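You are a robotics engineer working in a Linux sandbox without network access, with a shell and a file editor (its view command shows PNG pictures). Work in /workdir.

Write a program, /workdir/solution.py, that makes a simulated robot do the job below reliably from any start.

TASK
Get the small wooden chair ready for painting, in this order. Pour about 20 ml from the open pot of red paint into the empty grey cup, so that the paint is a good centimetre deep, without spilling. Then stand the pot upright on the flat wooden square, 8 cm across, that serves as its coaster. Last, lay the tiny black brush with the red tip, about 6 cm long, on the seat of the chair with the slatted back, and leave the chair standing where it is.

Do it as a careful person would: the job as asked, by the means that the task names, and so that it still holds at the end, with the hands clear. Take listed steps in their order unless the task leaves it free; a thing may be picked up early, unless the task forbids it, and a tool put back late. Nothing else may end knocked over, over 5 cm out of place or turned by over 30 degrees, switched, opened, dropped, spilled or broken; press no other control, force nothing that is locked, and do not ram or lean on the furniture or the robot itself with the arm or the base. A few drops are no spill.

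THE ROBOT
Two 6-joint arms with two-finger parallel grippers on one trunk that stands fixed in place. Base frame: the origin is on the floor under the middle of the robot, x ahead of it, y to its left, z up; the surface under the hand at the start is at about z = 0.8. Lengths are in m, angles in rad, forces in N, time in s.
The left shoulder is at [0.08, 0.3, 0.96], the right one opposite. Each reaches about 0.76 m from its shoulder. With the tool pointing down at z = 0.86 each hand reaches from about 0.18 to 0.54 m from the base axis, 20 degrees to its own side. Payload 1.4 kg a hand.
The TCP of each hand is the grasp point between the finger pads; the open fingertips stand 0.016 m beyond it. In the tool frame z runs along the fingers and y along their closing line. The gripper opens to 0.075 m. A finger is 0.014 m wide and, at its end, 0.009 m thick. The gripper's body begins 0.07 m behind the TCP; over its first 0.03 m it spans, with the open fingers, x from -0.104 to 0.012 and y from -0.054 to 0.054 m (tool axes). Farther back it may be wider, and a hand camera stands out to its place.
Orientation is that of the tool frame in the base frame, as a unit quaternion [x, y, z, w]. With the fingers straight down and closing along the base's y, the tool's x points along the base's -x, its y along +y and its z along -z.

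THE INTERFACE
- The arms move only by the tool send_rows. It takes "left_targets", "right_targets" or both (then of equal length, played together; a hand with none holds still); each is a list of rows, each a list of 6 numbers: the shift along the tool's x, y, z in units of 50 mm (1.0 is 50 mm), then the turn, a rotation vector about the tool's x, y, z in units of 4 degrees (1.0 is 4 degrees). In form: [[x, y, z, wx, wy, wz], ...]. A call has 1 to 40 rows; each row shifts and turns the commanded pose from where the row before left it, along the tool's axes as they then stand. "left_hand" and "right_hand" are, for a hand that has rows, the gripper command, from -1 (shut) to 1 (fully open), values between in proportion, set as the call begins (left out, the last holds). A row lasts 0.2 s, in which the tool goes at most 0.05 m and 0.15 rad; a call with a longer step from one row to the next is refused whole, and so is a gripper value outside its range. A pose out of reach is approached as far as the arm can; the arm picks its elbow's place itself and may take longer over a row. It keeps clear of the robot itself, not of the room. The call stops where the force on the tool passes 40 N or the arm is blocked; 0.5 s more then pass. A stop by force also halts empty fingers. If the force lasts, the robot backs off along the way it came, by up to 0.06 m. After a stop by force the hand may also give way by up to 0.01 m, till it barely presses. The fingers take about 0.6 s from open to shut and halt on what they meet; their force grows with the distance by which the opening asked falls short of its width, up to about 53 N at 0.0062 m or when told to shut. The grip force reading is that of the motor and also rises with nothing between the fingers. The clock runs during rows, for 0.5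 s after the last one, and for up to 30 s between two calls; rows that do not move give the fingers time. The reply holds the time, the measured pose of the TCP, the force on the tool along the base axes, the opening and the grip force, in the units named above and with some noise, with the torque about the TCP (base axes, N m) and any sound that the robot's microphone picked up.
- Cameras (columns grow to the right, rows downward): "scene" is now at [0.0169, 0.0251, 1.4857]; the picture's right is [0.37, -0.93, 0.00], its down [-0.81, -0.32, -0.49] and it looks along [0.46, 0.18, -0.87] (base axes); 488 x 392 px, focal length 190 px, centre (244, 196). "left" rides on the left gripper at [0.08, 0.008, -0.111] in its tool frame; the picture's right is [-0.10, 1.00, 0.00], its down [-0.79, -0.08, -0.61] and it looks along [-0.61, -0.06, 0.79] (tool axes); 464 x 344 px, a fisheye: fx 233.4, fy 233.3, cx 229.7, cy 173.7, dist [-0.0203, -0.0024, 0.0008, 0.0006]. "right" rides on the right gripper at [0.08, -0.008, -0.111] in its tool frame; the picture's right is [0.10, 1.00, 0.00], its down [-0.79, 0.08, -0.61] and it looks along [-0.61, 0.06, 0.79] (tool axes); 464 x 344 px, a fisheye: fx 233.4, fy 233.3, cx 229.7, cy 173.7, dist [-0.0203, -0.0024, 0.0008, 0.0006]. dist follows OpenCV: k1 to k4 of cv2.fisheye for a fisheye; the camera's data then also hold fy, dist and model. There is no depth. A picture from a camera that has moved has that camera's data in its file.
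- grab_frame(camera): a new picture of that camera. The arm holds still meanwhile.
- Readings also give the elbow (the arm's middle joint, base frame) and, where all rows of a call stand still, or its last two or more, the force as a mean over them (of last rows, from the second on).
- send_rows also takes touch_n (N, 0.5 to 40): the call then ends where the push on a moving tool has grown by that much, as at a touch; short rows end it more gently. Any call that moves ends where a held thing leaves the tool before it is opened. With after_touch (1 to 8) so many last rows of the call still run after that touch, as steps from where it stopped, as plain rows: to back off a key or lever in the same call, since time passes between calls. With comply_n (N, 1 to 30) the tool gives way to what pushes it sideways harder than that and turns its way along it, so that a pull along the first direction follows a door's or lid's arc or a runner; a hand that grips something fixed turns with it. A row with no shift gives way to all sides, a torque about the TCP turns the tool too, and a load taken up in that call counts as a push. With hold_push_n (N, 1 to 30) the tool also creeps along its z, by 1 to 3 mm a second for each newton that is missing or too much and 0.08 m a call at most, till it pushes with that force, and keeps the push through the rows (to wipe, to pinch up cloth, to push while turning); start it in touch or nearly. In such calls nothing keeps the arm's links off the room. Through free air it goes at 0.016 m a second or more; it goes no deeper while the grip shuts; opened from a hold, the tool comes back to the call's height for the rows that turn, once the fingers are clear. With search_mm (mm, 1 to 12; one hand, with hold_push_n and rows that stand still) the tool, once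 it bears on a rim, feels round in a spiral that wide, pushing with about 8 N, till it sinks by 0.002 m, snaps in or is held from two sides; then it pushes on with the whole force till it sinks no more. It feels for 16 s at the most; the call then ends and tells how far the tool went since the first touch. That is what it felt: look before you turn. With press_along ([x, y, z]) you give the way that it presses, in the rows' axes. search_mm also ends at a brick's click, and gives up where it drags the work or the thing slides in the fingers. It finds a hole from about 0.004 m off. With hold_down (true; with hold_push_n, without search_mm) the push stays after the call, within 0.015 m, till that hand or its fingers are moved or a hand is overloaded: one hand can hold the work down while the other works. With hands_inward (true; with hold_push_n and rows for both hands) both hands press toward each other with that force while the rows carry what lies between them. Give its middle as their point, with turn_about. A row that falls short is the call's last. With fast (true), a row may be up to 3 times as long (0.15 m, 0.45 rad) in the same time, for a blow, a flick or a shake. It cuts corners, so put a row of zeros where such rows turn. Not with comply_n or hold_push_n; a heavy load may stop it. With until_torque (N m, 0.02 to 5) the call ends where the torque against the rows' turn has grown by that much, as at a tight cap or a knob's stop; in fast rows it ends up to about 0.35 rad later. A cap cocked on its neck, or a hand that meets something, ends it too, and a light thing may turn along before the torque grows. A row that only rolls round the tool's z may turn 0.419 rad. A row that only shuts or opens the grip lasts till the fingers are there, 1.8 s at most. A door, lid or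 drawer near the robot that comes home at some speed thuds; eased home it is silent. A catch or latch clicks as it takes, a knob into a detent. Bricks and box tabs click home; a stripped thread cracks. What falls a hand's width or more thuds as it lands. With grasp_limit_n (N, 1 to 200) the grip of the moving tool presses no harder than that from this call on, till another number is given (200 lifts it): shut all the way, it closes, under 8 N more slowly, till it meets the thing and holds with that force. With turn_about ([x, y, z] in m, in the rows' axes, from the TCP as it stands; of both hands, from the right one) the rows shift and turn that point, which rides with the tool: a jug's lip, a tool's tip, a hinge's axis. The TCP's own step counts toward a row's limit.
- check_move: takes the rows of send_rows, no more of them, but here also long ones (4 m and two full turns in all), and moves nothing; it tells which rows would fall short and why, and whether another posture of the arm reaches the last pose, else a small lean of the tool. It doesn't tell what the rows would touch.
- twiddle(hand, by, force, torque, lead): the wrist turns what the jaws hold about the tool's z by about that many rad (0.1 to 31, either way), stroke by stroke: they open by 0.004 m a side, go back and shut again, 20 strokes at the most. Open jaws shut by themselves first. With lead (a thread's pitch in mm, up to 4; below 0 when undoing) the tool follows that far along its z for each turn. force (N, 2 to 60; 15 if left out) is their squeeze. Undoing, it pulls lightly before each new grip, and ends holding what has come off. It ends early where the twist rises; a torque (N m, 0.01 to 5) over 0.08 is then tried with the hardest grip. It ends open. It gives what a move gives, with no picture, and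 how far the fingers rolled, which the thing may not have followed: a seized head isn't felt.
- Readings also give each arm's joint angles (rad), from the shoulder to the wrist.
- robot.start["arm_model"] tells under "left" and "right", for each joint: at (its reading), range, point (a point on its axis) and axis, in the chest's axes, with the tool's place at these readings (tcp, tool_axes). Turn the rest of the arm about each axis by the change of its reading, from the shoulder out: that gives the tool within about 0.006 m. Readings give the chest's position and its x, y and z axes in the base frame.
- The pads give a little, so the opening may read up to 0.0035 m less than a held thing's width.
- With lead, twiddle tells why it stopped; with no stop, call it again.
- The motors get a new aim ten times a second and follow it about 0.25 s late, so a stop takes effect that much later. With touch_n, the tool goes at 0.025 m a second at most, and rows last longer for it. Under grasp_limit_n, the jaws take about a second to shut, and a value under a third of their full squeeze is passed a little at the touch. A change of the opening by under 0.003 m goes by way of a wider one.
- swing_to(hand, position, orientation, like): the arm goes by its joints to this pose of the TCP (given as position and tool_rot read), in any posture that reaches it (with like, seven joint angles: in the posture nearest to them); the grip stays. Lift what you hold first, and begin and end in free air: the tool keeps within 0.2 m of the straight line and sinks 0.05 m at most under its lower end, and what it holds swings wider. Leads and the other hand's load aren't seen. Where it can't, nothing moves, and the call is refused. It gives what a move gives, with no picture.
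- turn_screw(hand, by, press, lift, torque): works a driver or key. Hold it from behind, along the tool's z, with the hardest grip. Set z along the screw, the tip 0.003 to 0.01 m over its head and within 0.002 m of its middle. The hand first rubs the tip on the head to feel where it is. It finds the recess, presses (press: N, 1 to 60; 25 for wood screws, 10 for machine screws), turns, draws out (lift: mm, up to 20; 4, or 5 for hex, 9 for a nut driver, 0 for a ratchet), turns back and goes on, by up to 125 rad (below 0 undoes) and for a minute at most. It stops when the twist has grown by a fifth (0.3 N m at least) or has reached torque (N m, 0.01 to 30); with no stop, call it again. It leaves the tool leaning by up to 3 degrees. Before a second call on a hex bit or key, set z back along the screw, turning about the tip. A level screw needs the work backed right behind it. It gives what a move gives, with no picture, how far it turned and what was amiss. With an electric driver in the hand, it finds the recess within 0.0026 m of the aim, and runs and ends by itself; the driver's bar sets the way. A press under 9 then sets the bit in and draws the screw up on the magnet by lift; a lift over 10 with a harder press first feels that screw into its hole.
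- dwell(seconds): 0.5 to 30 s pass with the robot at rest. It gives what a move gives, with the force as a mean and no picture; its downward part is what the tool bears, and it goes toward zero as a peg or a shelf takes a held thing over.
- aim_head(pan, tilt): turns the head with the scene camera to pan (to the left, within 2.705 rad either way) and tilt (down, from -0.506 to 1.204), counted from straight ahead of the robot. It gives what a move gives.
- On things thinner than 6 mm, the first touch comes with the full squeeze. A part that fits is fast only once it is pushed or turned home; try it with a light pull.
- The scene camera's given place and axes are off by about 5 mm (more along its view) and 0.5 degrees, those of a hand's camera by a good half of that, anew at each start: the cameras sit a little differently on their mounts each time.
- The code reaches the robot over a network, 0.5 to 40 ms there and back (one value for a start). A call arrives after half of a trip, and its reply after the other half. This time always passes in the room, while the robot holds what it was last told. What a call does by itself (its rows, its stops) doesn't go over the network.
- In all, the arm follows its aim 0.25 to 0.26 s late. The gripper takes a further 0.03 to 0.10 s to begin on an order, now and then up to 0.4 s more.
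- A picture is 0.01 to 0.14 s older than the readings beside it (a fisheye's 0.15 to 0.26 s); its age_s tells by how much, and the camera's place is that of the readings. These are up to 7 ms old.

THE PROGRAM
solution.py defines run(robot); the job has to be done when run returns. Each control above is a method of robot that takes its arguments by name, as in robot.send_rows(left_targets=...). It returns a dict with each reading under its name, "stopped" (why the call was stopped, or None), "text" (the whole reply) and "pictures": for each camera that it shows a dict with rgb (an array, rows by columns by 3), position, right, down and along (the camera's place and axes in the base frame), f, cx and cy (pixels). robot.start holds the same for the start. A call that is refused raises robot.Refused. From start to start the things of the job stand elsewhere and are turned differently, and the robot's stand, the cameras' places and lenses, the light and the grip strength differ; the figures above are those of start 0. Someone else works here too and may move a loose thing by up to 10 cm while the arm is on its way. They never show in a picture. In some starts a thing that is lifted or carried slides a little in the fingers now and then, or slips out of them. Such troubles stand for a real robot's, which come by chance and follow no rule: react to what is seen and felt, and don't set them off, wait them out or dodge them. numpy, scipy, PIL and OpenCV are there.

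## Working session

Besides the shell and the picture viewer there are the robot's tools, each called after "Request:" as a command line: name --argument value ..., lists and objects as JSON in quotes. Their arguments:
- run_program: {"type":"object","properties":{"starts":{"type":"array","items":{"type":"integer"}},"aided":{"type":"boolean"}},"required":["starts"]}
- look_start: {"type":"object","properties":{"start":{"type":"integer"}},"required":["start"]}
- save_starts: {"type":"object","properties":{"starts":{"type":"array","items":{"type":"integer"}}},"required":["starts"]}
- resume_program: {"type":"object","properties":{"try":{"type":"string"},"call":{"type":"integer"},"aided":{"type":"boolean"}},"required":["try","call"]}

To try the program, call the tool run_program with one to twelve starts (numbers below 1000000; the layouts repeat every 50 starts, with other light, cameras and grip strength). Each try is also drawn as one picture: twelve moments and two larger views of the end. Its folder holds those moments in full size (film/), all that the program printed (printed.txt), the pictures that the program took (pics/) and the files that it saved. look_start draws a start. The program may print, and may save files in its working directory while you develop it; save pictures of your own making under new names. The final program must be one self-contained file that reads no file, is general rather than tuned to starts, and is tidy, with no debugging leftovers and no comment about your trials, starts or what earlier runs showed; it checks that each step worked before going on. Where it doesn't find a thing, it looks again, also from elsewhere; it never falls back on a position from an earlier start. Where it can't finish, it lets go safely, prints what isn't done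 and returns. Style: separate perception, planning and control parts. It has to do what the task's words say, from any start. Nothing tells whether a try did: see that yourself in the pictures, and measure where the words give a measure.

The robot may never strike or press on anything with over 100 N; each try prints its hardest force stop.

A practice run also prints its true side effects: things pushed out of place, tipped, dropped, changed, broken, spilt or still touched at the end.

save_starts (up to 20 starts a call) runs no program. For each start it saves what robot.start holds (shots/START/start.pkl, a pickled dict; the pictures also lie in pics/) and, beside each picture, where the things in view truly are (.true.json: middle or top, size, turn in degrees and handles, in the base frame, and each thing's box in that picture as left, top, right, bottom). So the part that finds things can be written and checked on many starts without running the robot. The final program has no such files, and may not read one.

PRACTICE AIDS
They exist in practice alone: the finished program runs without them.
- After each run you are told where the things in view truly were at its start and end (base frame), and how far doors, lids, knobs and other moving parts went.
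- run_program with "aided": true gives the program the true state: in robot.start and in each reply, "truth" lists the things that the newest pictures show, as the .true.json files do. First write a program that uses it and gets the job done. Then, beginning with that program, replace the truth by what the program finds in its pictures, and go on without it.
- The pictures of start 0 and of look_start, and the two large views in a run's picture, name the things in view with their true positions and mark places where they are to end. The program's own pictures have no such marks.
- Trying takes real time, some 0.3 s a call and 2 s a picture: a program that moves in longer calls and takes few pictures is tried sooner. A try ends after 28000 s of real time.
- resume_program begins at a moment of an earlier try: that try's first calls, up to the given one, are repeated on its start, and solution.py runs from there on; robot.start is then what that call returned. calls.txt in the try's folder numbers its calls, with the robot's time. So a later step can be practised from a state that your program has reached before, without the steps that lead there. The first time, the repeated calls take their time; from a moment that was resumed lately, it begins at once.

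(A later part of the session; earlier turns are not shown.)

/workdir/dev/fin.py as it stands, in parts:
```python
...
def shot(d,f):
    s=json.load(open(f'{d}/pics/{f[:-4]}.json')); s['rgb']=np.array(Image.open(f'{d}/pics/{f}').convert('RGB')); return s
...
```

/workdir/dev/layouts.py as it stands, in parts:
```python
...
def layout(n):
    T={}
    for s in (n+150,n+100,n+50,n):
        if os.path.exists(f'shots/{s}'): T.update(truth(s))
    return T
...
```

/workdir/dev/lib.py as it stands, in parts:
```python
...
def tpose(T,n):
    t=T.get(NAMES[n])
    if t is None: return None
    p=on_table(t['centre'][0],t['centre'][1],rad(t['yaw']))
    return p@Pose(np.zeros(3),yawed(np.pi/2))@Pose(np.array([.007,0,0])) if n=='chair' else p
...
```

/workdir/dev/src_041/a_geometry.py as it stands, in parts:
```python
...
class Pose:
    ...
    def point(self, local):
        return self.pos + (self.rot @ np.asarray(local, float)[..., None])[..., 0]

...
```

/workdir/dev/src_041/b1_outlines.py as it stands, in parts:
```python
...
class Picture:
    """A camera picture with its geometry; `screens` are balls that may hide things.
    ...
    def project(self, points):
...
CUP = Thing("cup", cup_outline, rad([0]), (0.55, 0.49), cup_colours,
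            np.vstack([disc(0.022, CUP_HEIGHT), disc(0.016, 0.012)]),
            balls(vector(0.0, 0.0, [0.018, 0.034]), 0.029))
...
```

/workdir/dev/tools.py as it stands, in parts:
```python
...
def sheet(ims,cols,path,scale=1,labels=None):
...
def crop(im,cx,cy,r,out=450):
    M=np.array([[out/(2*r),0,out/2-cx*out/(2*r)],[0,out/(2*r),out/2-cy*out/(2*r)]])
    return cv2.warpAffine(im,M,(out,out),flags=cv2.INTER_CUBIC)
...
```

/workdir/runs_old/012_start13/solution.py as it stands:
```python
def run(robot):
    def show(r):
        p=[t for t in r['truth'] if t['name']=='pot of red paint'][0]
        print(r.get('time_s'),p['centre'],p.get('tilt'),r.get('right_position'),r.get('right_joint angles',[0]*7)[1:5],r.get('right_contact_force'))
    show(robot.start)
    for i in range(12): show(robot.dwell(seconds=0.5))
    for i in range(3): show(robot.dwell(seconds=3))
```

Request:
run_program --starts '[2019,2033,2034,2035,2036,2037,2038,2040,2041,2042,2043,2044]'

```text
start 2019: the program ran to its end; ended at 417 s after 161 calls; force stops 0; side effects: none; picture: runs/045_start2019/film.png
truly, at the start (base frame, m): pot of red paint middle [0.546, -0.081, 0.823], turned 70.0 degrees; paint mixing cup middle [0.477, 0.004, 0.823], turned -25.0 degrees; seat blank middle [0.532, -0.293, 0.804], turned -114.0 degrees; stubby brush middle [0.302, 0.18, 0.802], turned 80.0 degrees; small wooden chair middle [0.401, 0.22, 0.885], turned -127.0 degrees; rinsing glass middle [0.615, 0.305, 0.846], turned 180.0 degrees; lid of the green paint middle [0.62, 0.195, 0.845], turned 180.0 degrees; pot of green paint middle [0.62, 0.195, 0.823], turned 180.0 degrees; model table middle [0.66, 0.425, 0.85], turned 172.0 degrees; lid of the blue paint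 middle [0.7, 0.195, 0.845], turned 180.0 degrees; pot of blue paint middle [0.7, 0.195, 0.823], turned 180.0 degrees; lid of the red paint middle [0.65, 0.1, 0.806], turned -180.0 degrees; red art brush middle [0.775, 0.265, 0.805], turned 3.0 degrees; blue art brush middle [0.78, 0.305, 0.805], turned -3.0 degrees; model stool middle [0.83, 0.39, 0.837], turned -168.0 degrees; beeswax block middle [0.625, 0.64, 0.811], turned -85.0 degrees
truly, at the end (base frame, m): pot of red paint middle [0.533, -0.292, 0.832], turned -10.0 degrees; paint mixing cup middle [0.477, 0.004, 0.823], turned -25.0 degrees; seat blank middle [0.532, -0.293, 0.804], turned -114.0 degrees; stubby brush middle [0.418, 0.207, 0.873], turned 83.0 degrees; small wooden chair middle [0.401, 0.22, 0.885], turned -127.0 degrees
truly, parts that move: teach arm fore link turns from 0 (shut) to 100 (open) degrees: 0 at the start, 0 to 0 on the way, 0 at the end; teach arm hand turns from 0 (shut) to 110 (open) degrees: 0 at the start, 0 to 0 on the way, 0 at the end; teach arm upper link turns from 0 (shut) to 60 (open) degrees: -0 at the start, -0 to -0 on the way, -0 at the end; teach arm swivel turns from 0 (shut) to -45 (open) degrees: -0 at the start, -0 to -0 on the way, -0 at the end
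Done: pouring the paint.
Done: standing the pot on its coaster.
Done: laying the brush on the chair.

start 2033: the program ran to its end; ended at 404 s after 167 calls; force stops 0; side effects: none; picture: runs/045_start2033/film.png
truly, at the start (base frame, m): pot of red paint middle [0.362, -0.009, 0.823], turned 176.0 degrees; paint mixing cup middle [0.517, 0.077, 0.823], turned 177.0 degrees; seat blank middle [0.468, -0.23, 0.804], turned 147.0 degrees; stubby brush middle [0.395, 0.077, 0.802], turned -73.0 degrees; small wooden chair middle [0.457, 0.39, 0.885], turned -38.0 degrees; rinsing glass middle [0.615, 0.355, 0.846], turned 180.0 degrees; lid of the green paint middle [0.62, 0.245, 0.845], turned 180.0 degrees; pot of green paint middle [0.62, 0.245, 0.823], turned 180.0 degrees; lid of the red paint middle [0.65, 0.15, 0.806], turned -180.0 degrees; model table middle [0.66, 0.475, 0.85], turned 172.0 degrees; lid of the blue paint middle [0.7, 0.245, 0.845], turned 180.0 degrees; pot of blue paint middle [0.7, 0.245, 0.823], turned 180.0 degrees
truly, at the end (base frame, m): pot of red paint middle [0.474, -0.228, 0.832], turned 155.0 degrees; paint mixing cup middle [0.517, 0.077, 0.823], turned 177.0 degrees; seat blank middle [0.468, -0.23, 0.804], turned 147.0 degrees; stubby brush middle [0.475, 0.404, 0.873], turned 111.0 degrees; small wooden chair middle [0.457, 0.39, 0.885], turned -38.0 degrees
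truly, parts that move: teach arm upper link turns from 0 (shut) to 60 (open) degrees: -0 at the start, -0 to -0 on the way, -0 at the end; teach arm fore link turns from 0 (shut) to 100 (open) degrees: 0 at the start, 0 to 0 on the way, 0 at the end; teach arm hand turns from 0 (shut) to 110 (open) degrees: 0 at the start, 0 to 0 on the way, 0 at the end
Done: pouring the paint.
Trying again: the right arm stopped: stopped in row 7 (right hand): the held thing left the tool; the commanded pose is now the measured one.
Done: standing the pot on its coaster.
Done: laying the brush on the chair.

start 2034: the program ran to its end; ended at 388 s after 158 calls; force stops 0; side effects: none; picture: runs/045_start2034/film.png
truly, at the start (base frame, m): pot of red paint middle [0.521, -0.067, 0.823], turned -25.0 degrees; paint mixing cup middle [0.398, -0.031, 0.823], turned -32.0 degrees; seat blank middle [0.508, -0.22, 0.804], turned 150.0 degrees; stubby brush middle [0.375, 0.061, 0.802], turned -155.0 degrees; small wooden chair middle [0.45, 0.214, 0.885], turned -27.0 degrees; rinsing glass middle [0.615, 0.305, 0.846], turned 180.0 degrees; lid of the green paint middle [0.62, 0.195, 0.845], turned 180.0 degrees; pot of green paint middle [0.62, 0.195, 0.823], turned 180.0 degrees; model table middle [0.66, 0.425, 0.85], turned 172.0 degrees; lid of the blue paint middle [0.7, 0.195, 0.845], turned 180.0 degrees; pot of blue paint middle [0.7, 0.195, 0.823], turned 180.0 degrees; lid of the red paint middle [0.65, 0.1, 0.806], turned -180.0 degrees; red art brush middle [0.775, 0.265, 0.805], turned 3.0 degrees; blue art brush middle [0.78, 0.305, 0.805], turned -3.0 degrees; beeswax block middle [0.625, 0.64, 0.811], turned -85.0 degrees; model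 stool middle [0.83, 0.39, 0.837], turned -168.0 degrees
truly, at the end (base frame, m): pot of red paint middle [0.509, -0.222, 0.832], turned 169.0 degrees; paint mixing cup middle [0.398, -0.031, 0.823], turned -32.0 degrees; seat blank middle [0.508, -0.22, 0.804], turned 150.0 degrees; stubby brush middle [0.46, 0.228, 0.873], turned -177.0 degrees; small wooden chair middle [0.45, 0.214, 0.885], turned -27.0 degrees
truly, parts that move: teach arm fore link turns from 0 (shut) to 100 (open) degrees: 0 at the start, 0 to 0 on the way, 0 at the end; teach arm hand turns from 0 (shut) to 110 (open) degrees: 0 at the start, 0 to 0 on the way, 0 at the end; teach arm upper link turns from 0 (shut) to 60 (open) degrees: -0 at the start, -0 to -0 on the way, -0 at the end; teach arm swivel turns from 0 (shut) to -45 (open) degrees: -0 at the start, -0 to -0 on the way, -0 at the end
Done: pouring the paint.
Done: standing the pot on its coaster.
Done: laying the brush on the chair.

start 2035: the program ran to its end; ended at 379 s after 151 calls; force stops 0; side effects: none; picture: runs/045_start2035/film.png
truly, at the start (base frame, m): pot of red paint middle [0.431, 0.046, 0.823], turned 115.0 degrees; paint mixing cup middle [0.543, 0.131, 0.823], turned 73.0 degrees; seat blank middle [0.493, -0.126, 0.804], turned 100.0 degrees; stubby brush middle [0.372, 0.14, 0.802], turned 93.0 degrees; small wooden chair middle [0.498, 0.26, 0.885], turned 40.0 degrees; lid of the green paint middle [0.62, 0.295, 0.845], turned 180.0 degrees; pot of green paint middle [0.62, 0.295, 0.823], turned 180.0 degrees; rinsing glass middle [0.615, 0.405, 0.846], turned 180.0 degrees; lid of the red paint middle [0.65, 0.2, 0.806], turned -180.0 degrees; lid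 of the blue paint middle [0.7, 0.295, 0.845], turned 180.0 degrees; pot of blue paint middle [0.7, 0.295, 0.823], turned 180.0 degrees; model table middle [0.66, 0.525, 0.85], turned 172.0 degrees; red art brush middle [0.775, 0.365, 0.805], turned 3.0 degrees; blue art brush middle [0.78, 0.405, 0.805], turned -3.0 degrees; stirring stick middle [0.83, 0.245, 0.802], turned -4.0 degrees
truly, at the end (base frame, m): pot of red paint middle [0.492, -0.125, 0.832], turned 162.0 degrees; paint mixing cup middle [0.543, 0.131, 0.823], turned 73.0 degrees; seat blank middle [0.493, -0.126, 0.804], turned 100.0 degrees; stubby brush middle [0.488, 0.276, 0.873], turned -113.0 degrees; small wooden chair middle [0.497, 0.26, 0.885], turned 40.0 degrees
truly, parts that move: teach arm fore link turns from 0 (shut) to 100 (open) degrees: 0 at the start, 0 to 0 on the way, 0 at the end; teach arm upper link turns from 0 (shut) to 60 (open) degrees: -0 at the start, -0 to -0 on the way, -0 at the end; teach arm hand turns from 0 (shut) to 110 (open) degrees: 0 at the start, 0 to 0 on the way, 0 at the end
Done: pouring the paint.
Done: standing the pot on its coaster.
Done: laying the brush on the chair.

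start 2036: the program ran to its end; ended at 459 s after 185 calls; force stops 0; side effects: none; picture: runs/045_start2036/film.png
truly, at the start (base frame, m): pot of red paint middle [0.592, 0.011, 0.823], turned 25.0 degrees; paint mixing cup middle [0.46, 0.12, 0.823], turned 39.0 degrees; seat blank middle [0.718, 0.007, 0.804], turned 77.0 degrees; stubby brush middle [0.441, 0.256, 0.802], turned 58.0 degrees; small wooden chair middle [0.546, 0.262, 0.885], turned 62.0 degrees; lid of the green paint middle [0.67, 0.295, 0.845], turned 180.0 degrees; pot of green paint middle [0.67, 0.295, 0.823], turned 180.0 degrees; rinsing glass middle [0.665, 0.405, 0.846], turned 180.0 degrees; lid of the red paint middle [0.7, 0.2, 0.806], turned -180.0 degrees; lid of the blue paint middle [0.75, 0.295, 0.845], turned 180.0 degrees; pot of blue paint middle [0.75, 0.295, 0.823], turned 180.0 degrees; model table middle [0.71, 0.525, 0.85], turned 172.0 degrees
truly, at the end (base frame, m): pot of red paint middle [0.712, 0.002, 0.832], turned -27.0 degrees; paint mixing cup middle [0.46, 0.12, 0.823], turned 39.0 degrees; seat blank middle [0.721, 0.005, 0.804], turned 77.0 degrees; stubby brush middle [0.527, 0.272, 0.873], turned 32.0 degrees; small wooden chair middle [0.546, 0.262, 0.885], turned 62.0 degrees
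truly, parts that move: teach arm fore link turns from 0 (shut) to 100 (open) degrees: 0 at the start, 0 to 0 on the way, 0 at the end; teach arm hand turns from 0 (shut) to 110 (open) degrees: 0 at the start, 0 to 0 on the way, 0 at the end; teach arm upper link turns from 0 (shut) to 60 (open) degrees: -0 at the start, -0 to -0 on the way, -0 at the end; teach arm swivel turns from 0 (shut) to -45 (open) degrees: -0 at the start, -0 to -0 on the way, -0 at the end
Done: pouring the paint.
Done: standing the pot on its coaster.
Done: laying the brush on the chair.

start 2037: the program ran to its end; ended at 388 s after 152 calls; force stops 0; side effects: none; picture: runs/045_start2037/film.png
truly, at the start (base frame, m): pot of red paint middle [0.524, 0.039, 0.823], turned -18.0 degrees; paint mixing cup middle [0.609, 0.024, 0.823], turned -95.0 degrees; seat blank middle [0.619, -0.196, 0.804], turned -49.0 degrees; stubby brush middle [0.402, 0.164, 0.802], turned -54.0 degrees; small wooden chair middle [0.454, 0.34, 0.885], turned -120.0 degrees; lid of the green paint middle [0.67, 0.295, 0.845], turned 180.0 degrees; pot of green paint middle [0.67, 0.295, 0.823], turned 180.0 degrees; lid of the red paint middle [0.7, 0.2, 0.806], turned -180.0 degrees; rinsing glass middle [0.665, 0.405, 0.846], turned 180.0 degrees; lid of the blue paint middle [0.75, 0.295, 0.845], turned 180.0 degrees; pot of blue paint middle [0.75, 0.295, 0.823], turned 180.0 degrees; model table middle [0.71, 0.525, 0.85], turned 172.0 degrees
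truly, at the end (base frame, m): pot of red paint middle [0.627, -0.193, 0.832], turned -37.0 degrees; paint mixing cup middle [0.609, 0.024, 0.823], turned -95.0 degrees; seat blank middle [0.619, -0.196, 0.804], turned -50.0 degrees; stubby brush middle [0.467, 0.331, 0.873], turned -90.0 degrees; small wooden chair middle [0.455, 0.34, 0.885], turned -120.0 degrees
truly, parts that move: teach arm hand turns from 0 (shut) to 110 (open) degrees: 0 at the start, 0 to 0 on the way, 0 at the end; teach arm fore link turns from 0 (shut) to 100 (open) degrees: 0 at the start, 0 to 0 on the way, 0 at the end; teach arm upper link turns from 0 (shut) to 60 (open) degrees: -0 at the start, -0 to -0 on the way, -0 at the end; teach arm swivel turns from 0 (shut) to -45 (open) degrees: -0 at the start, -0 to -0 on the way, -0 at the end; turntable plate turns from 0 (shut) to 90 (open) degrees: 0 at the start, 0 to 0 on the way, 0 at the end
Done: pouring the paint.
Done: standing the pot on its coaster.
Done: laying the brush on the chair.

start 2038: the program ran to its end; ended at 377 s after 155 calls; force stops 0; side effects: none; picture: runs/045_start2038/film.png
truly, at the start (base frame, m): pot of red paint middle [0.476, -0.143, 0.823], turned -112.0 degrees; paint mixing cup middle [0.481, 0.064, 0.823], turned -16.0 degrees; seat blank middle [0.664, -0.077, 0.804], turned -134.0 degrees; stubby brush middle [0.331, 0.008, 0.802], turned -145.0 degrees; small wooden chair middle [0.426, 0.165, 0.885], turned 92.0 degrees; rinsing glass middle [0.615, 0.305, 0.846], turned 180.0 degrees; lid of the green paint middle [0.62, 0.195, 0.845], turned 180.0 degrees; pot of green paint middle [0.62, 0.195, 0.823], turned 180.0 degrees; model table middle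 [0.66, 0.425, 0.85], turned 172.0 degrees; lid of the blue paint middle [0.7, 0.195, 0.845], turned 180.0 degrees; pot of blue paint middle [0.7, 0.195, 0.823], turned 180.0 degrees; lid of the red paint middle [0.65, 0.1, 0.806], turned -180.0 degrees; red art brush middle [0.775, 0.265, 0.805], turned 3.0 degrees; blue art brush middle [0.78, 0.305, 0.805], turned -3.0 degrees; beeswax block middle [0.625, 0.64, 0.811], turned -85.0 degrees; model stool middle [0.83, 0.39, 0.837], turned -168.0 degrees
truly, at the end (base frame, m): pot of red paint middle [0.663, -0.075, 0.832], turned -163.0 degrees; paint mixing cup middle [0.481, 0.064, 0.823], turned -16.0 degrees; seat blank middle [0.664, -0.077, 0.804], turned -134.0 degrees; stubby brush middle [0.412, 0.162, 0.873], turned 62.0 degrees; small wooden chair middle [0.425, 0.166, 0.885], turned 93.0 degrees
truly, parts that move: teach arm fore link turns from 0 (shut) to 100 (open) degrees: 0 at the start, 0 to 0 on the way, 0 at the end; teach arm hand turns from 0 (shut) to 110 (open) degrees: 0 at the start, 0 to 0 on the way, 0 at the end; teach arm upper link turns from 0 (shut) to 60 (open) degrees: -0 at the start, -0 to -0 on the way, -0 at the end; teach arm swivel turns from 0 (shut) to -45 (open) degrees: -0 at the start, -0 to -0 on the way, -0 at the end
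Done: pouring the paint.
Done: standing the pot on its coaster.
Done: laying the brush on the chair.

start 2040: the program ran to its end; ended at 519 s after 210 calls; force stops 0; side effects: none; picture: runs/045_start2040/film.png
truly, at the start (base frame, m): pot of red paint middle [0.5, -0.026, 0.823], turned -137.0 degrees; paint mixing cup middle [0.54, 0.235, 0.823], turned 178.0 degrees; seat blank middle [0.58, -0.18, 0.804], turned -2.0 degrees; stubby brush middle [0.451, 0.122, 0.802], turned -130.0 degrees; small wooden chair middle [0.595, 0.341, 0.885], turned -167.0 degrees; lid of the green paint middle [0.72, 0.295, 0.845], turned 180.0 degrees; pot of green paint middle [0.72, 0.295, 0.823], turned 180.0 degrees; rinsing glass middle [0.715, 0.405, 0.846], turned 180.0 degrees; lid of the red paint middle [0.75, 0.2, 0.806], turned -180.0 degrees; lid of the blue paint middle [0.8, 0.295, 0.845], turned 180.0 degrees; pot of blue paint middle [0.8, 0.295, 0.823], turned 180.0 degrees; model table middle [0.76, 0.525, 0.85], turned 172.0 degrees
truly, at the end (base frame, m): pot of red paint middle [0.583, -0.179, 0.832], turned -138.0 degrees; paint mixing cup middle [0.54, 0.235, 0.823], turned 178.0 degrees; seat blank middle [0.58, -0.18, 0.804], turned -2.0 degrees; stubby brush middle [0.597, 0.317, 0.873], turned -149.0 degrees; small wooden chair middle [0.595, 0.341, 0.885], turned -167.0 degrees
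Done: pouring the paint.
Done: standing the pot on its coaster.
Done: laying the brush on the chair.

start 2041: the program ran to its end; ended at 455 s after 185 calls; force stops 0; side effects: none; picture: runs/045_start2041/film.png
truly, at the start (base frame, m): pot of red paint middle [0.453, -0.044, 0.823], turned 134.0 degrees; paint mixing cup middle [0.617, 0.097, 0.823], turned 7.0 degrees; seat blank middle [0.561, -0.173, 0.804], turned -12.0 degrees; stubby brush middle [0.513, 0.113, 0.802], turned -13.0 degrees; small wooden chair middle [0.572, 0.369, 0.885], turned -10.0 degrees; rinsing glass middle [0.715, 0.355, 0.846], turned 180.0 degrees; lid of the green paint middle [0.72, 0.245, 0.845], turned 180.0 degrees; pot of green paint middle [0.72, 0.245, 0.823], turned 180.0 degrees; lid of the red paint middle [0.75, 0.15, 0.806], turned -180.0 degrees; model table middle [0.76, 0.475, 0.85], turned 172.0 degrees; lid of the blue paint middle [0.8, 0.245, 0.845], turned 180.0 degrees; pot of blue paint middle [0.8, 0.245, 0.823], turned 180.0 degrees
truly, at the end (base frame, m): pot of red paint middle [0.564, -0.172, 0.832], turned 142.0 degrees; paint mixing cup middle [0.617, 0.097, 0.823], turned 7.0 degrees; seat blank middle [0.561, -0.173, 0.804], turned -12.0 degrees; stubby brush middle [0.571, 0.387, 0.873], turned -41.0 degrees; small wooden chair middle [0.572, 0.369, 0.885], turned -10.0 degrees
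truly, parts that move: teach arm upper link turns from 0 (shut) to 60 (open) degrees: -0 at the start, -0 to -0 on the way, -0 at the end; teach arm fore link turns from 0 (shut) to 100 (open) degrees: 0 at the start, 0 to 0 on the way, 0 at the end; teach arm hand turns from 0 (shut) to 110 (open) degrees: 0 at the start, 0 to 0 on the way, 0 at the end
Done: pouring the paint.
Done: standing the pot on its coaster.
Done: laying the brush on the chair.

start 2042: the program ran to its end; ended at 318 s after 123 calls; force stops 0; side effects: none; picture: runs/045_start2042/film.png
truly, at the start (base frame, m): pot of red paint middle [0.451, -0.18, 0.823], turned 164.0 degrees; paint mixing cup middle [0.543, -0.04, 0.823], turned 151.0 degrees; seat blank middle [0.551, -0.248, 0.804], turned -29.0 degrees; stubby brush middle [0.42, 0.087, 0.802], turned 16.0 degrees; small wooden chair middle [0.488, 0.22, 0.885], turned -73.0 degrees; rinsing glass middle [0.665, 0.305, 0.846], turned 180.0 degrees; lid of the green paint middle [0.67, 0.195, 0.845], turned 180.0 degrees; pot of green paint middle [0.67, 0.195, 0.823], turned 180.0 degrees; model table middle [0.71, 0.425, 0.85], turned 172.0 degrees; lid of the red paint middle [0.7, 0.1, 0.806], turned -180.0 degrees
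truly, at the end (base frame, m): pot of red paint middle [0.55, -0.245, 0.832], turned 59.0 degrees; paint mixing cup middle [0.543, -0.04, 0.823], turned 151.0 degrees; seat blank middle [0.551, -0.248, 0.804], turned -29.0 degrees; stubby brush middle [0.511, 0.232, 0.873], turned -91.0 degrees; small wooden chair middle [0.488, 0.22, 0.885], turned -73.0 degrees
truly, parts that move: teach arm fore link turns from 0 (shut) to 100 (open) degrees: 0 at the start, 0 to 0 on the way, 0 at the end; teach arm hand turns from 0 (shut) to 110 (open) degrees: 0 at the start, 0 to 0 on the way, 0 at the end; teach arm upper link turns from 0 (shut) to 60 (open) degrees: -0 at the start, -0 to -0 on the way, -0 at the end
Done: pouring the paint.
Done: standing the pot on its coaster.
Done: laying the brush on the chair.

start 2043: the program ran to its end; ended at 486 s after 193 calls; force stops 0; side effects: none; picture: runs/045_start2043/film.png
truly, at the start (base frame, m): pot of red paint middle [0.516, 0.065, 0.823], turned 61.0 degrees; paint mixing cup middle [0.43, -0.021, 0.823], turned 16.0 degrees; seat blank middle [0.602, -0.25, 0.804], turned 123.0 degrees; stubby brush middle [0.442, 0.25, 0.802], turned -82.0 degrees; small wooden chair middle [0.55, 0.175, 0.885], turned -49.0 degrees; rinsing glass middle [0.665, 0.355, 0.846], turned 180.0 degrees; lid of the green paint middle [0.67, 0.245, 0.845], turned 180.0 degrees; pot of green paint middle [0.67, 0.245, 0.823], turned 180.0 degrees; lid of the red paint middle [0.7, 0.15, 0.806], turned -180.0 degrees; model table middle [0.71, 0.475, 0.85], turned 172.0 degrees; lid of the blue paint middle [0.75, 0.245, 0.845], turned 180.0 degrees; pot of blue paint middle [0.75, 0.245, 0.823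], turned 180.0 degrees; red art brush middle [0.825, 0.315, 0.805], turned 3.0 degrees
truly, at the end (base frame, m): pot of red paint middle [0.601, -0.247, 0.832], turned -103.0 degrees; paint mixing cup middle [0.43, -0.021, 0.823], turned 16.0 degrees; seat blank middle [0.602, -0.25, 0.804], turned 123.0 degrees; stubby brush middle [0.57, 0.187, 0.873], turned -79.0 degrees; small wooden chair middle [0.55, 0.175, 0.885], turned -49.0 degrees
truly, parts that move: teach arm fore link turns from 0 (shut) to 100 (open) degrees: 0 at the start, 0 to 0 on the way, 0 at the end; teach arm hand turns from 0 (shut) to 110 (open) degrees: 0 at the start, 0 to 0 on the way, 0 at the end; teach arm upper link turns from 0 (shut) to 60 (open) degrees: -0 at the start, -0 to -0 on the way, -0 at the end; turntable plate turns from 0 (shut) to 90 (open) degrees: 0 at the start, 0 to 0 on the way, 0 at the end
Done: pouring the paint.
Done: standing the pot on its coaster.
Done: laying the brush on the chair.

start 2044: the program ran to its end; ended at 549 s after 236 calls; force stops 0; side effects: none; picture: runs/045_start2044/film.png
truly, at the start (base frame, m): pot of red paint middle [0.593, -0.108, 0.823], turned -15.0 degrees; paint mixing cup middle [0.524, 0.024, 0.823], turned -34.0 degrees; seat blank middle [0.575, -0.204, 0.804], turned -51.0 degrees; stubby brush middle [0.435, -0.038, 0.802], turned -66.0 degrees; small wooden chair middle [0.473, 0.302, 0.885], turned -23.0 degrees; rinsing glass middle [0.665, 0.305, 0.846], turned 180.0 degrees; lid of the green paint middle [0.67, 0.195, 0.845], turned 180.0 degrees; pot of green paint middle [0.67, 0.195, 0.823], turned 180.0 degrees; model table middle [0.71, 0.425, 0.85], turned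 172.0 degrees; lid of the red paint middle [0.7, 0.1, 0.806], turned -180.0 degrees
truly, at the end (base frame, m): pot of red paint middle [0.57, -0.196, 0.832], turned -7.0 degrees; paint mixing cup middle [0.524, 0.024, 0.823], turned -34.0 degrees; seat blank middle [0.577, -0.204, 0.804], turned -52.0 degrees; stubby brush middle [0.473, 0.326, 0.873], turned -45.0 degrees; small wooden chair middle [0.473, 0.303, 0.885], turned -23.0 degrees
truly, parts that move: teach arm fore link turns from 0 (shut) to 100 (open) degrees: 0 at the start, 0 to 0 on the way, 0 at the end; teach arm upper link turns from 0 (shut) to 60 (open) degrees: -0 at the start, -0 to -0 on the way, -0 at the end; teach arm swivel turns from 0 (shut) to -45 (open) degrees: -0 at the start, -0 to -0 on the way, -0 at the end; teach arm hand turns from 0 (shut) to 110 (open) degrees: 0 at the start, 0 to 0 on the way, 0 at the end
Trying again: the right arm stopped: stopped in row 7 (right hand): the held thing left the tool; the commanded pose is now the measured one.
Trying again: the right arm stopped: stopped in row 7 (right hand): the held thing left the tool; the commanded pose is now the measured one.
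Done: pouring the paint.
Trying again: the right arm stopped: stopped in row 9 (right hand): the held thing left the tool; the commanded pose is now the measured one.
Done: standing the pot on its coaster.
Done: laying the brush on the chair.
```

```bash
cd /workdir && export OMP_NUM_THREADS=1 OPENBLAS_NUM_THREADS=1; cp solution.py dev/final_045.py; cp -r src dev/src_045; python -m dev.fin 045; python -m dev.hd2 045
```

```text
2019 mm [15.3, 16.4] ml [22, 23]
2033 mm [16.2, 15.7, 15.9, 15.4] ml [23, 22, 23, 22]
2034 mm [13.7, 14.4, 14.3, 14.3, 16.0, 15.9] ml [19, 20, 20, 20, 23, 22]
2035 mm [15.3, 16.2, 17.4, 15.6, 18.0, 17.4] ml [21, 23, 25, 22, 26, 25]
2036 mm [14.1, 14.4] ml [20, 20]
2037 mm [14.8] ml [21]
2038 mm [15.0] ml [21]
2040 mm [14.7] ml [21]
2041 mm [16.3] ml [23]
2042 mm [15.9] ml [22]
2043 mm [20.5, 16.9, 16.6, 14.9, 13.1, 17.7] ml [30, 24, 24, 21, 18, 26]
2044 mm [12.9, 15.3, 15.8, 16.1] ml [18, 22, 22, 23]
2019 [0.0, 0.0, 13.6, 13.5, 13.5] 18.7
2033 [0.0, 12.7, 12.8, 12.4, 12.4, 12.3, 12.3] 16.8
2034 [0.0, 0.0, 13.8, 13.7, 13.3] 18.4
2035 [0.0, 12.6, 12.6, 13.4, 13.5] 18.7
2036 [0.0, 0.0, 15.0, 15.0, 14.4, 14.3] 19.9
2037 [0.0, 12.4, 12.5, 12.1, 12.1] 16.5
2038 [0.0, 13.5, 13.3, 13.0, 12.9] 17.8
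2040 [0.0, 0.0, 15.6, 15.7, 15.7, 15.1, 15.4, 14.9, 15.2, 14.9] 20.9
2041 [0.0, 0.0, 12.5, 12.7, 12.7, 12.6] 17.3
2042 [0.0, 14.9, 14.9, 14.8] 20.7
2043 [0.0, 0.0, 17.9, 18.0, 16.6, 16.5] 23.5
2044 [0.0, 0.0, 0.0, 0.0, 14.6, 14.6, 14.0, 14.0, 13.9, 14.0] 19.5
```

View /workdir/pics/a.png

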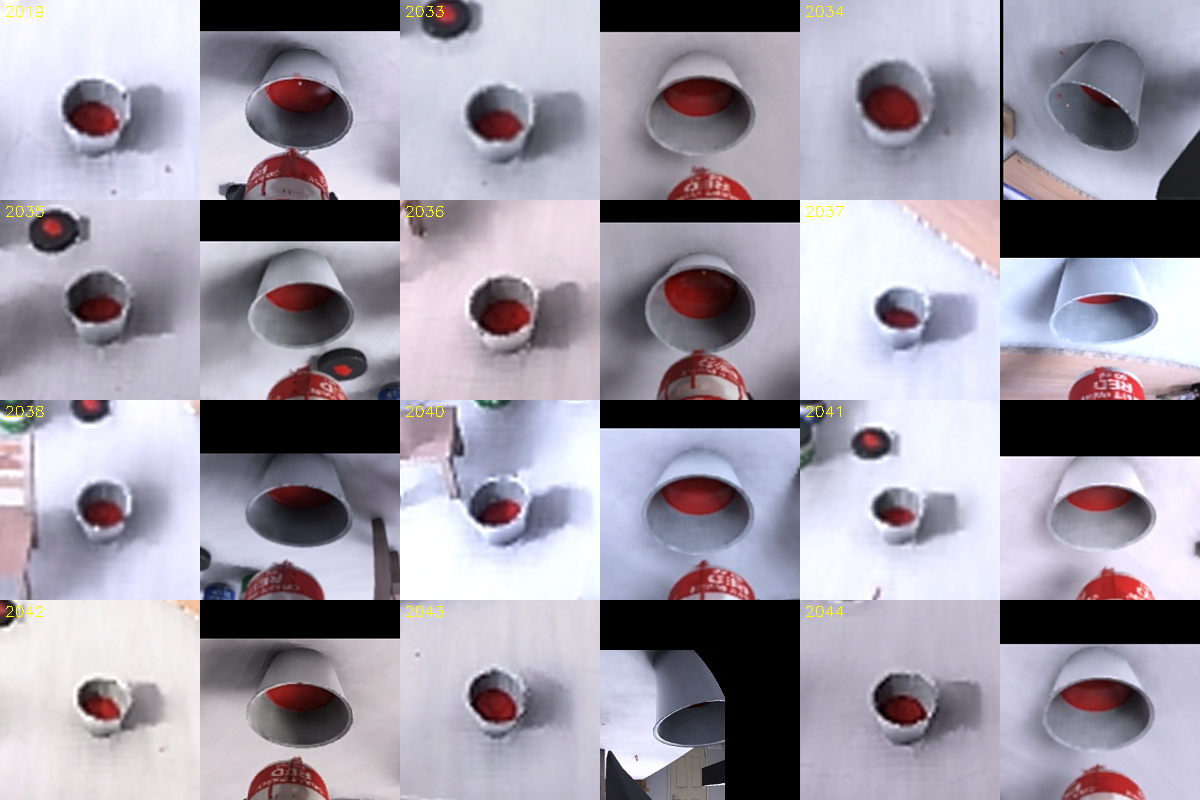

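View /workdir/runs/045_start2044/film.png

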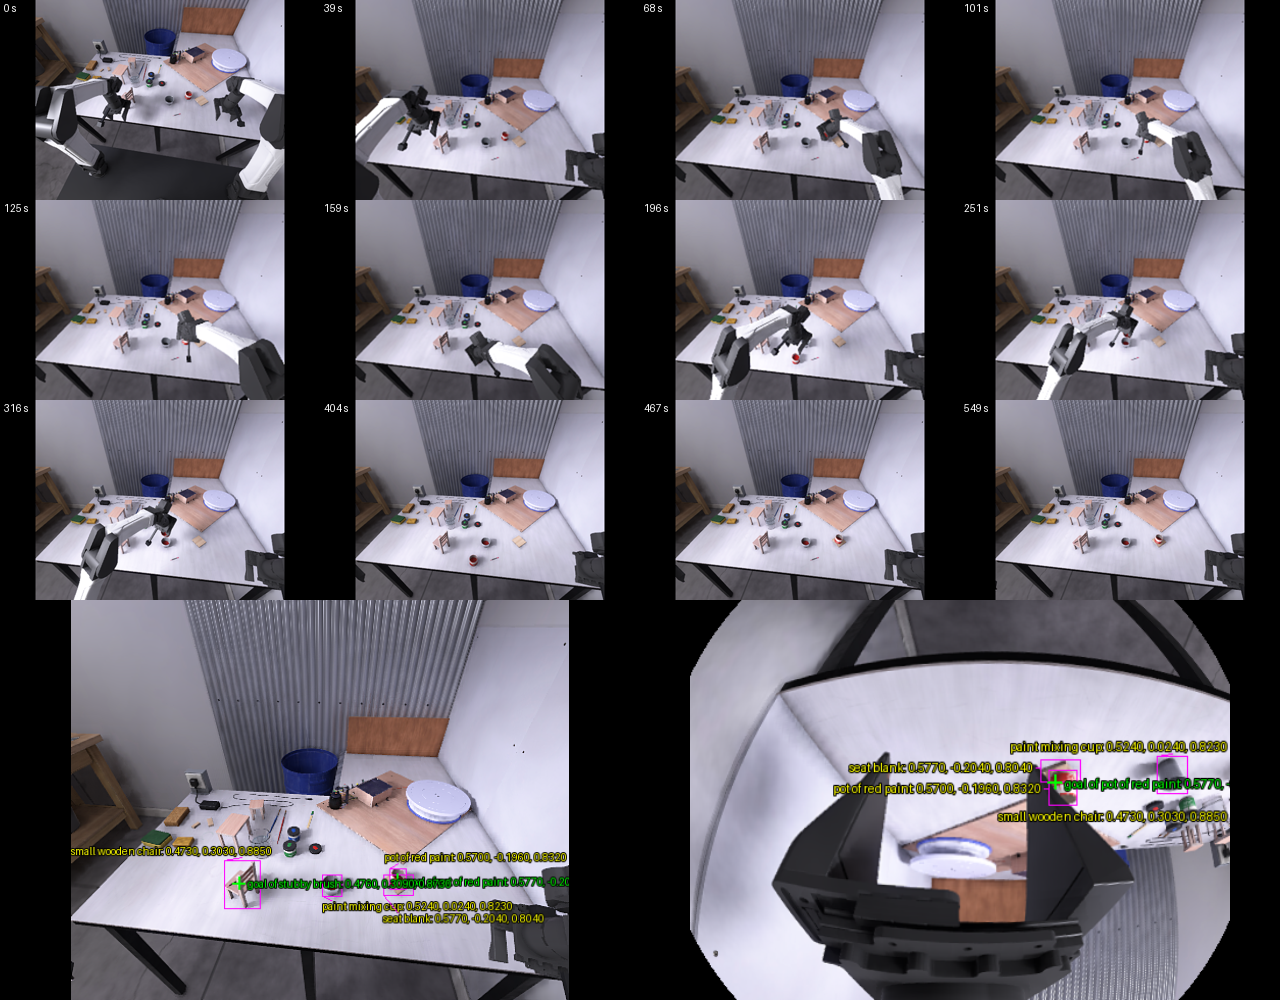

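```bash
cd /workdir && cat dev/fin.py; ls runs/045_start2019/pics | head -60; ls runs/045_start2019
```

```text
# check of tries made with the final build: paint depth in hand pictures after the pour, and the table round the cup
from dev.lib import *
import os,re
from multiprocessing import Pool
from dev.layouts import layout
def shot(d,f):
    s=json.load(open(f'{d}/pics/{f[:-4]}.json')); s['rgb']=np.array(Image.open(f'{d}/pics/{f}').convert('RGB')); return s
def one(d):
    n=int(d.split('start')[1]); cup=tpose(layout(n%50),'cup')
    calls=[l.split() for l in open(d+'/calls.txt')]
    dw=[int(c[0]) for c in calls if 'dwell' in c]; last=dw[-1]
    F=sorted(f for f in os.listdir(d+'/pics') if f.endswith('png'))
    F=[f for f in F if f[:3]!='000']; G=[int(c[0]) for c in calls if 'grab_frame' in c]; assert len(F)==len(G),(len(F),len(G))
    last=int([f for f,g in zip(F,G) if g<last][-1][:3])+1
    end=np.array(Image.open(sorted(glob.glob(d+'/film/*'))[-1]).convert('RGB'))
    sc=shot(d,[f for f in F if 'scene' in f and int(f[:3])>last][-1]); 
    if n in CUPS: cup=on_table(*CUPS[n])
    best=[]
    for f in F:
        if 'scene' in f or int(f[:3])<last-1: continue
        s=shot(d,f); P=Picture(s); v=P.camera.pos-cup.point(CUP.middle)
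        if norm(v)>.36 or angle_between(v,UP)>rad(68) or not P.shows(cup.point(CUP.middle)[None])[0]: continue
        t=track(P,CUP,cup,0.04,FROM_HAND)
        if t and t.score>.5:
            dep=paint_depth(P,t.pose)
            if dep: best.append((norm(v),f,dep,t.pose,s))
    best.sort(key=lambda x:x[0])
    c=Picture(sc).project(cup.point(CUP.middle)); tiles=[crop(sc['rgb'],*c,28,200)]
    if best:
        _,f,dep,p,s=best[0]; P=Picture(s); tiles.append(crop(s['rgb'],*P.project(p.point([0,0,.03])),.07/P.pixel_size(p.pos),200))
    else: tiles.append(tiles[0]*0)
    return n,[round(b[2]*1000,1) for b in best[:6]],[round(millilitres(b[2])) for b in best[:6]],tiles
CUPS={}
if __name__=='__main__':
    D=sorted(glob.glob(f'runs/{sys.argv[1]}*'))
    with Pool(2) as p: O=p.map(one,D)
    for o in O: print(o[0],'mm',o[1],'ml',o[2])
    sheet(sum((o[3] for o in O),[]),6,'pics/a.png',labels=sum(([o[0],''] for o in O),[]))
000_left.json
000_left.png
000_right.json
000_right.png
000_scene.json
000_scene.png
008_scene.json
008_scene.png
011_left.json
011_left.png
018_right.json
018_right.png
021_right.json
021_right.png
023_right.json
023_right.png
029_right.json
029_right.png
056_right.json
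056_right.png
061_scene.json
061_scene.png
064_right.json
064_right.png
067_right.json
067_right.png
069_right.json
069_right.png
077_right.json
077_right.png
080_right.json
080_right.png
082_right.json
082_right.png
084_right.json
084_right.png
087_right.json
087_right.png
089_right.json
089_right.png
091_right.json
091_right.png
094_right.json
094_right.png
098_right.json
098_right.png
100_right.json
100_right.png
102_right.json
102_right.png
105_right.json
105_right.png
107_right.json
107_right.png
109_right.json
109_right.png
112_right.json
112_right.png
115_right.json
115_right.png
calls.txt
film
film.png
pics
printed.txt
solution.py
```

```bash
cd /workdir && export OMP_NUM_THREADS=1 OPENBLAS_NUM_THREADS=1; cat > dev/specks.py <<'EOF'
# first and last head picture round the cup, to tell old specks from new drops
from dev.lib import *
from dev.fin import shot
from dev.layouts import layout
import os
tiles=[];labels=[]
for n in sys.argv[2:]:
    d=glob.glob(f'runs/{sys.argv[1]}_start{n}')[0]; cup=tpose(layout(int(n)%50),'cup')
    F=sorted(f for f in os.listdir(d+'/pics') if f.endswith('scene.png') and f[:3]!='000')
    for f in (F[0],F[-1]):
        s=shot(d,f); c=Picture(s).project(cup.point(CUP.middle)); tiles.append(crop(s['rgb'],*c,40,300)); labels.append(f'{n} {f[:3]}')
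sheet(tiles,4,'pics/b.png',labels=labels)
EOF
python -m dev.specks 045 2019 2033 2034 2041 2043 2044
```

```text
(no output)
```

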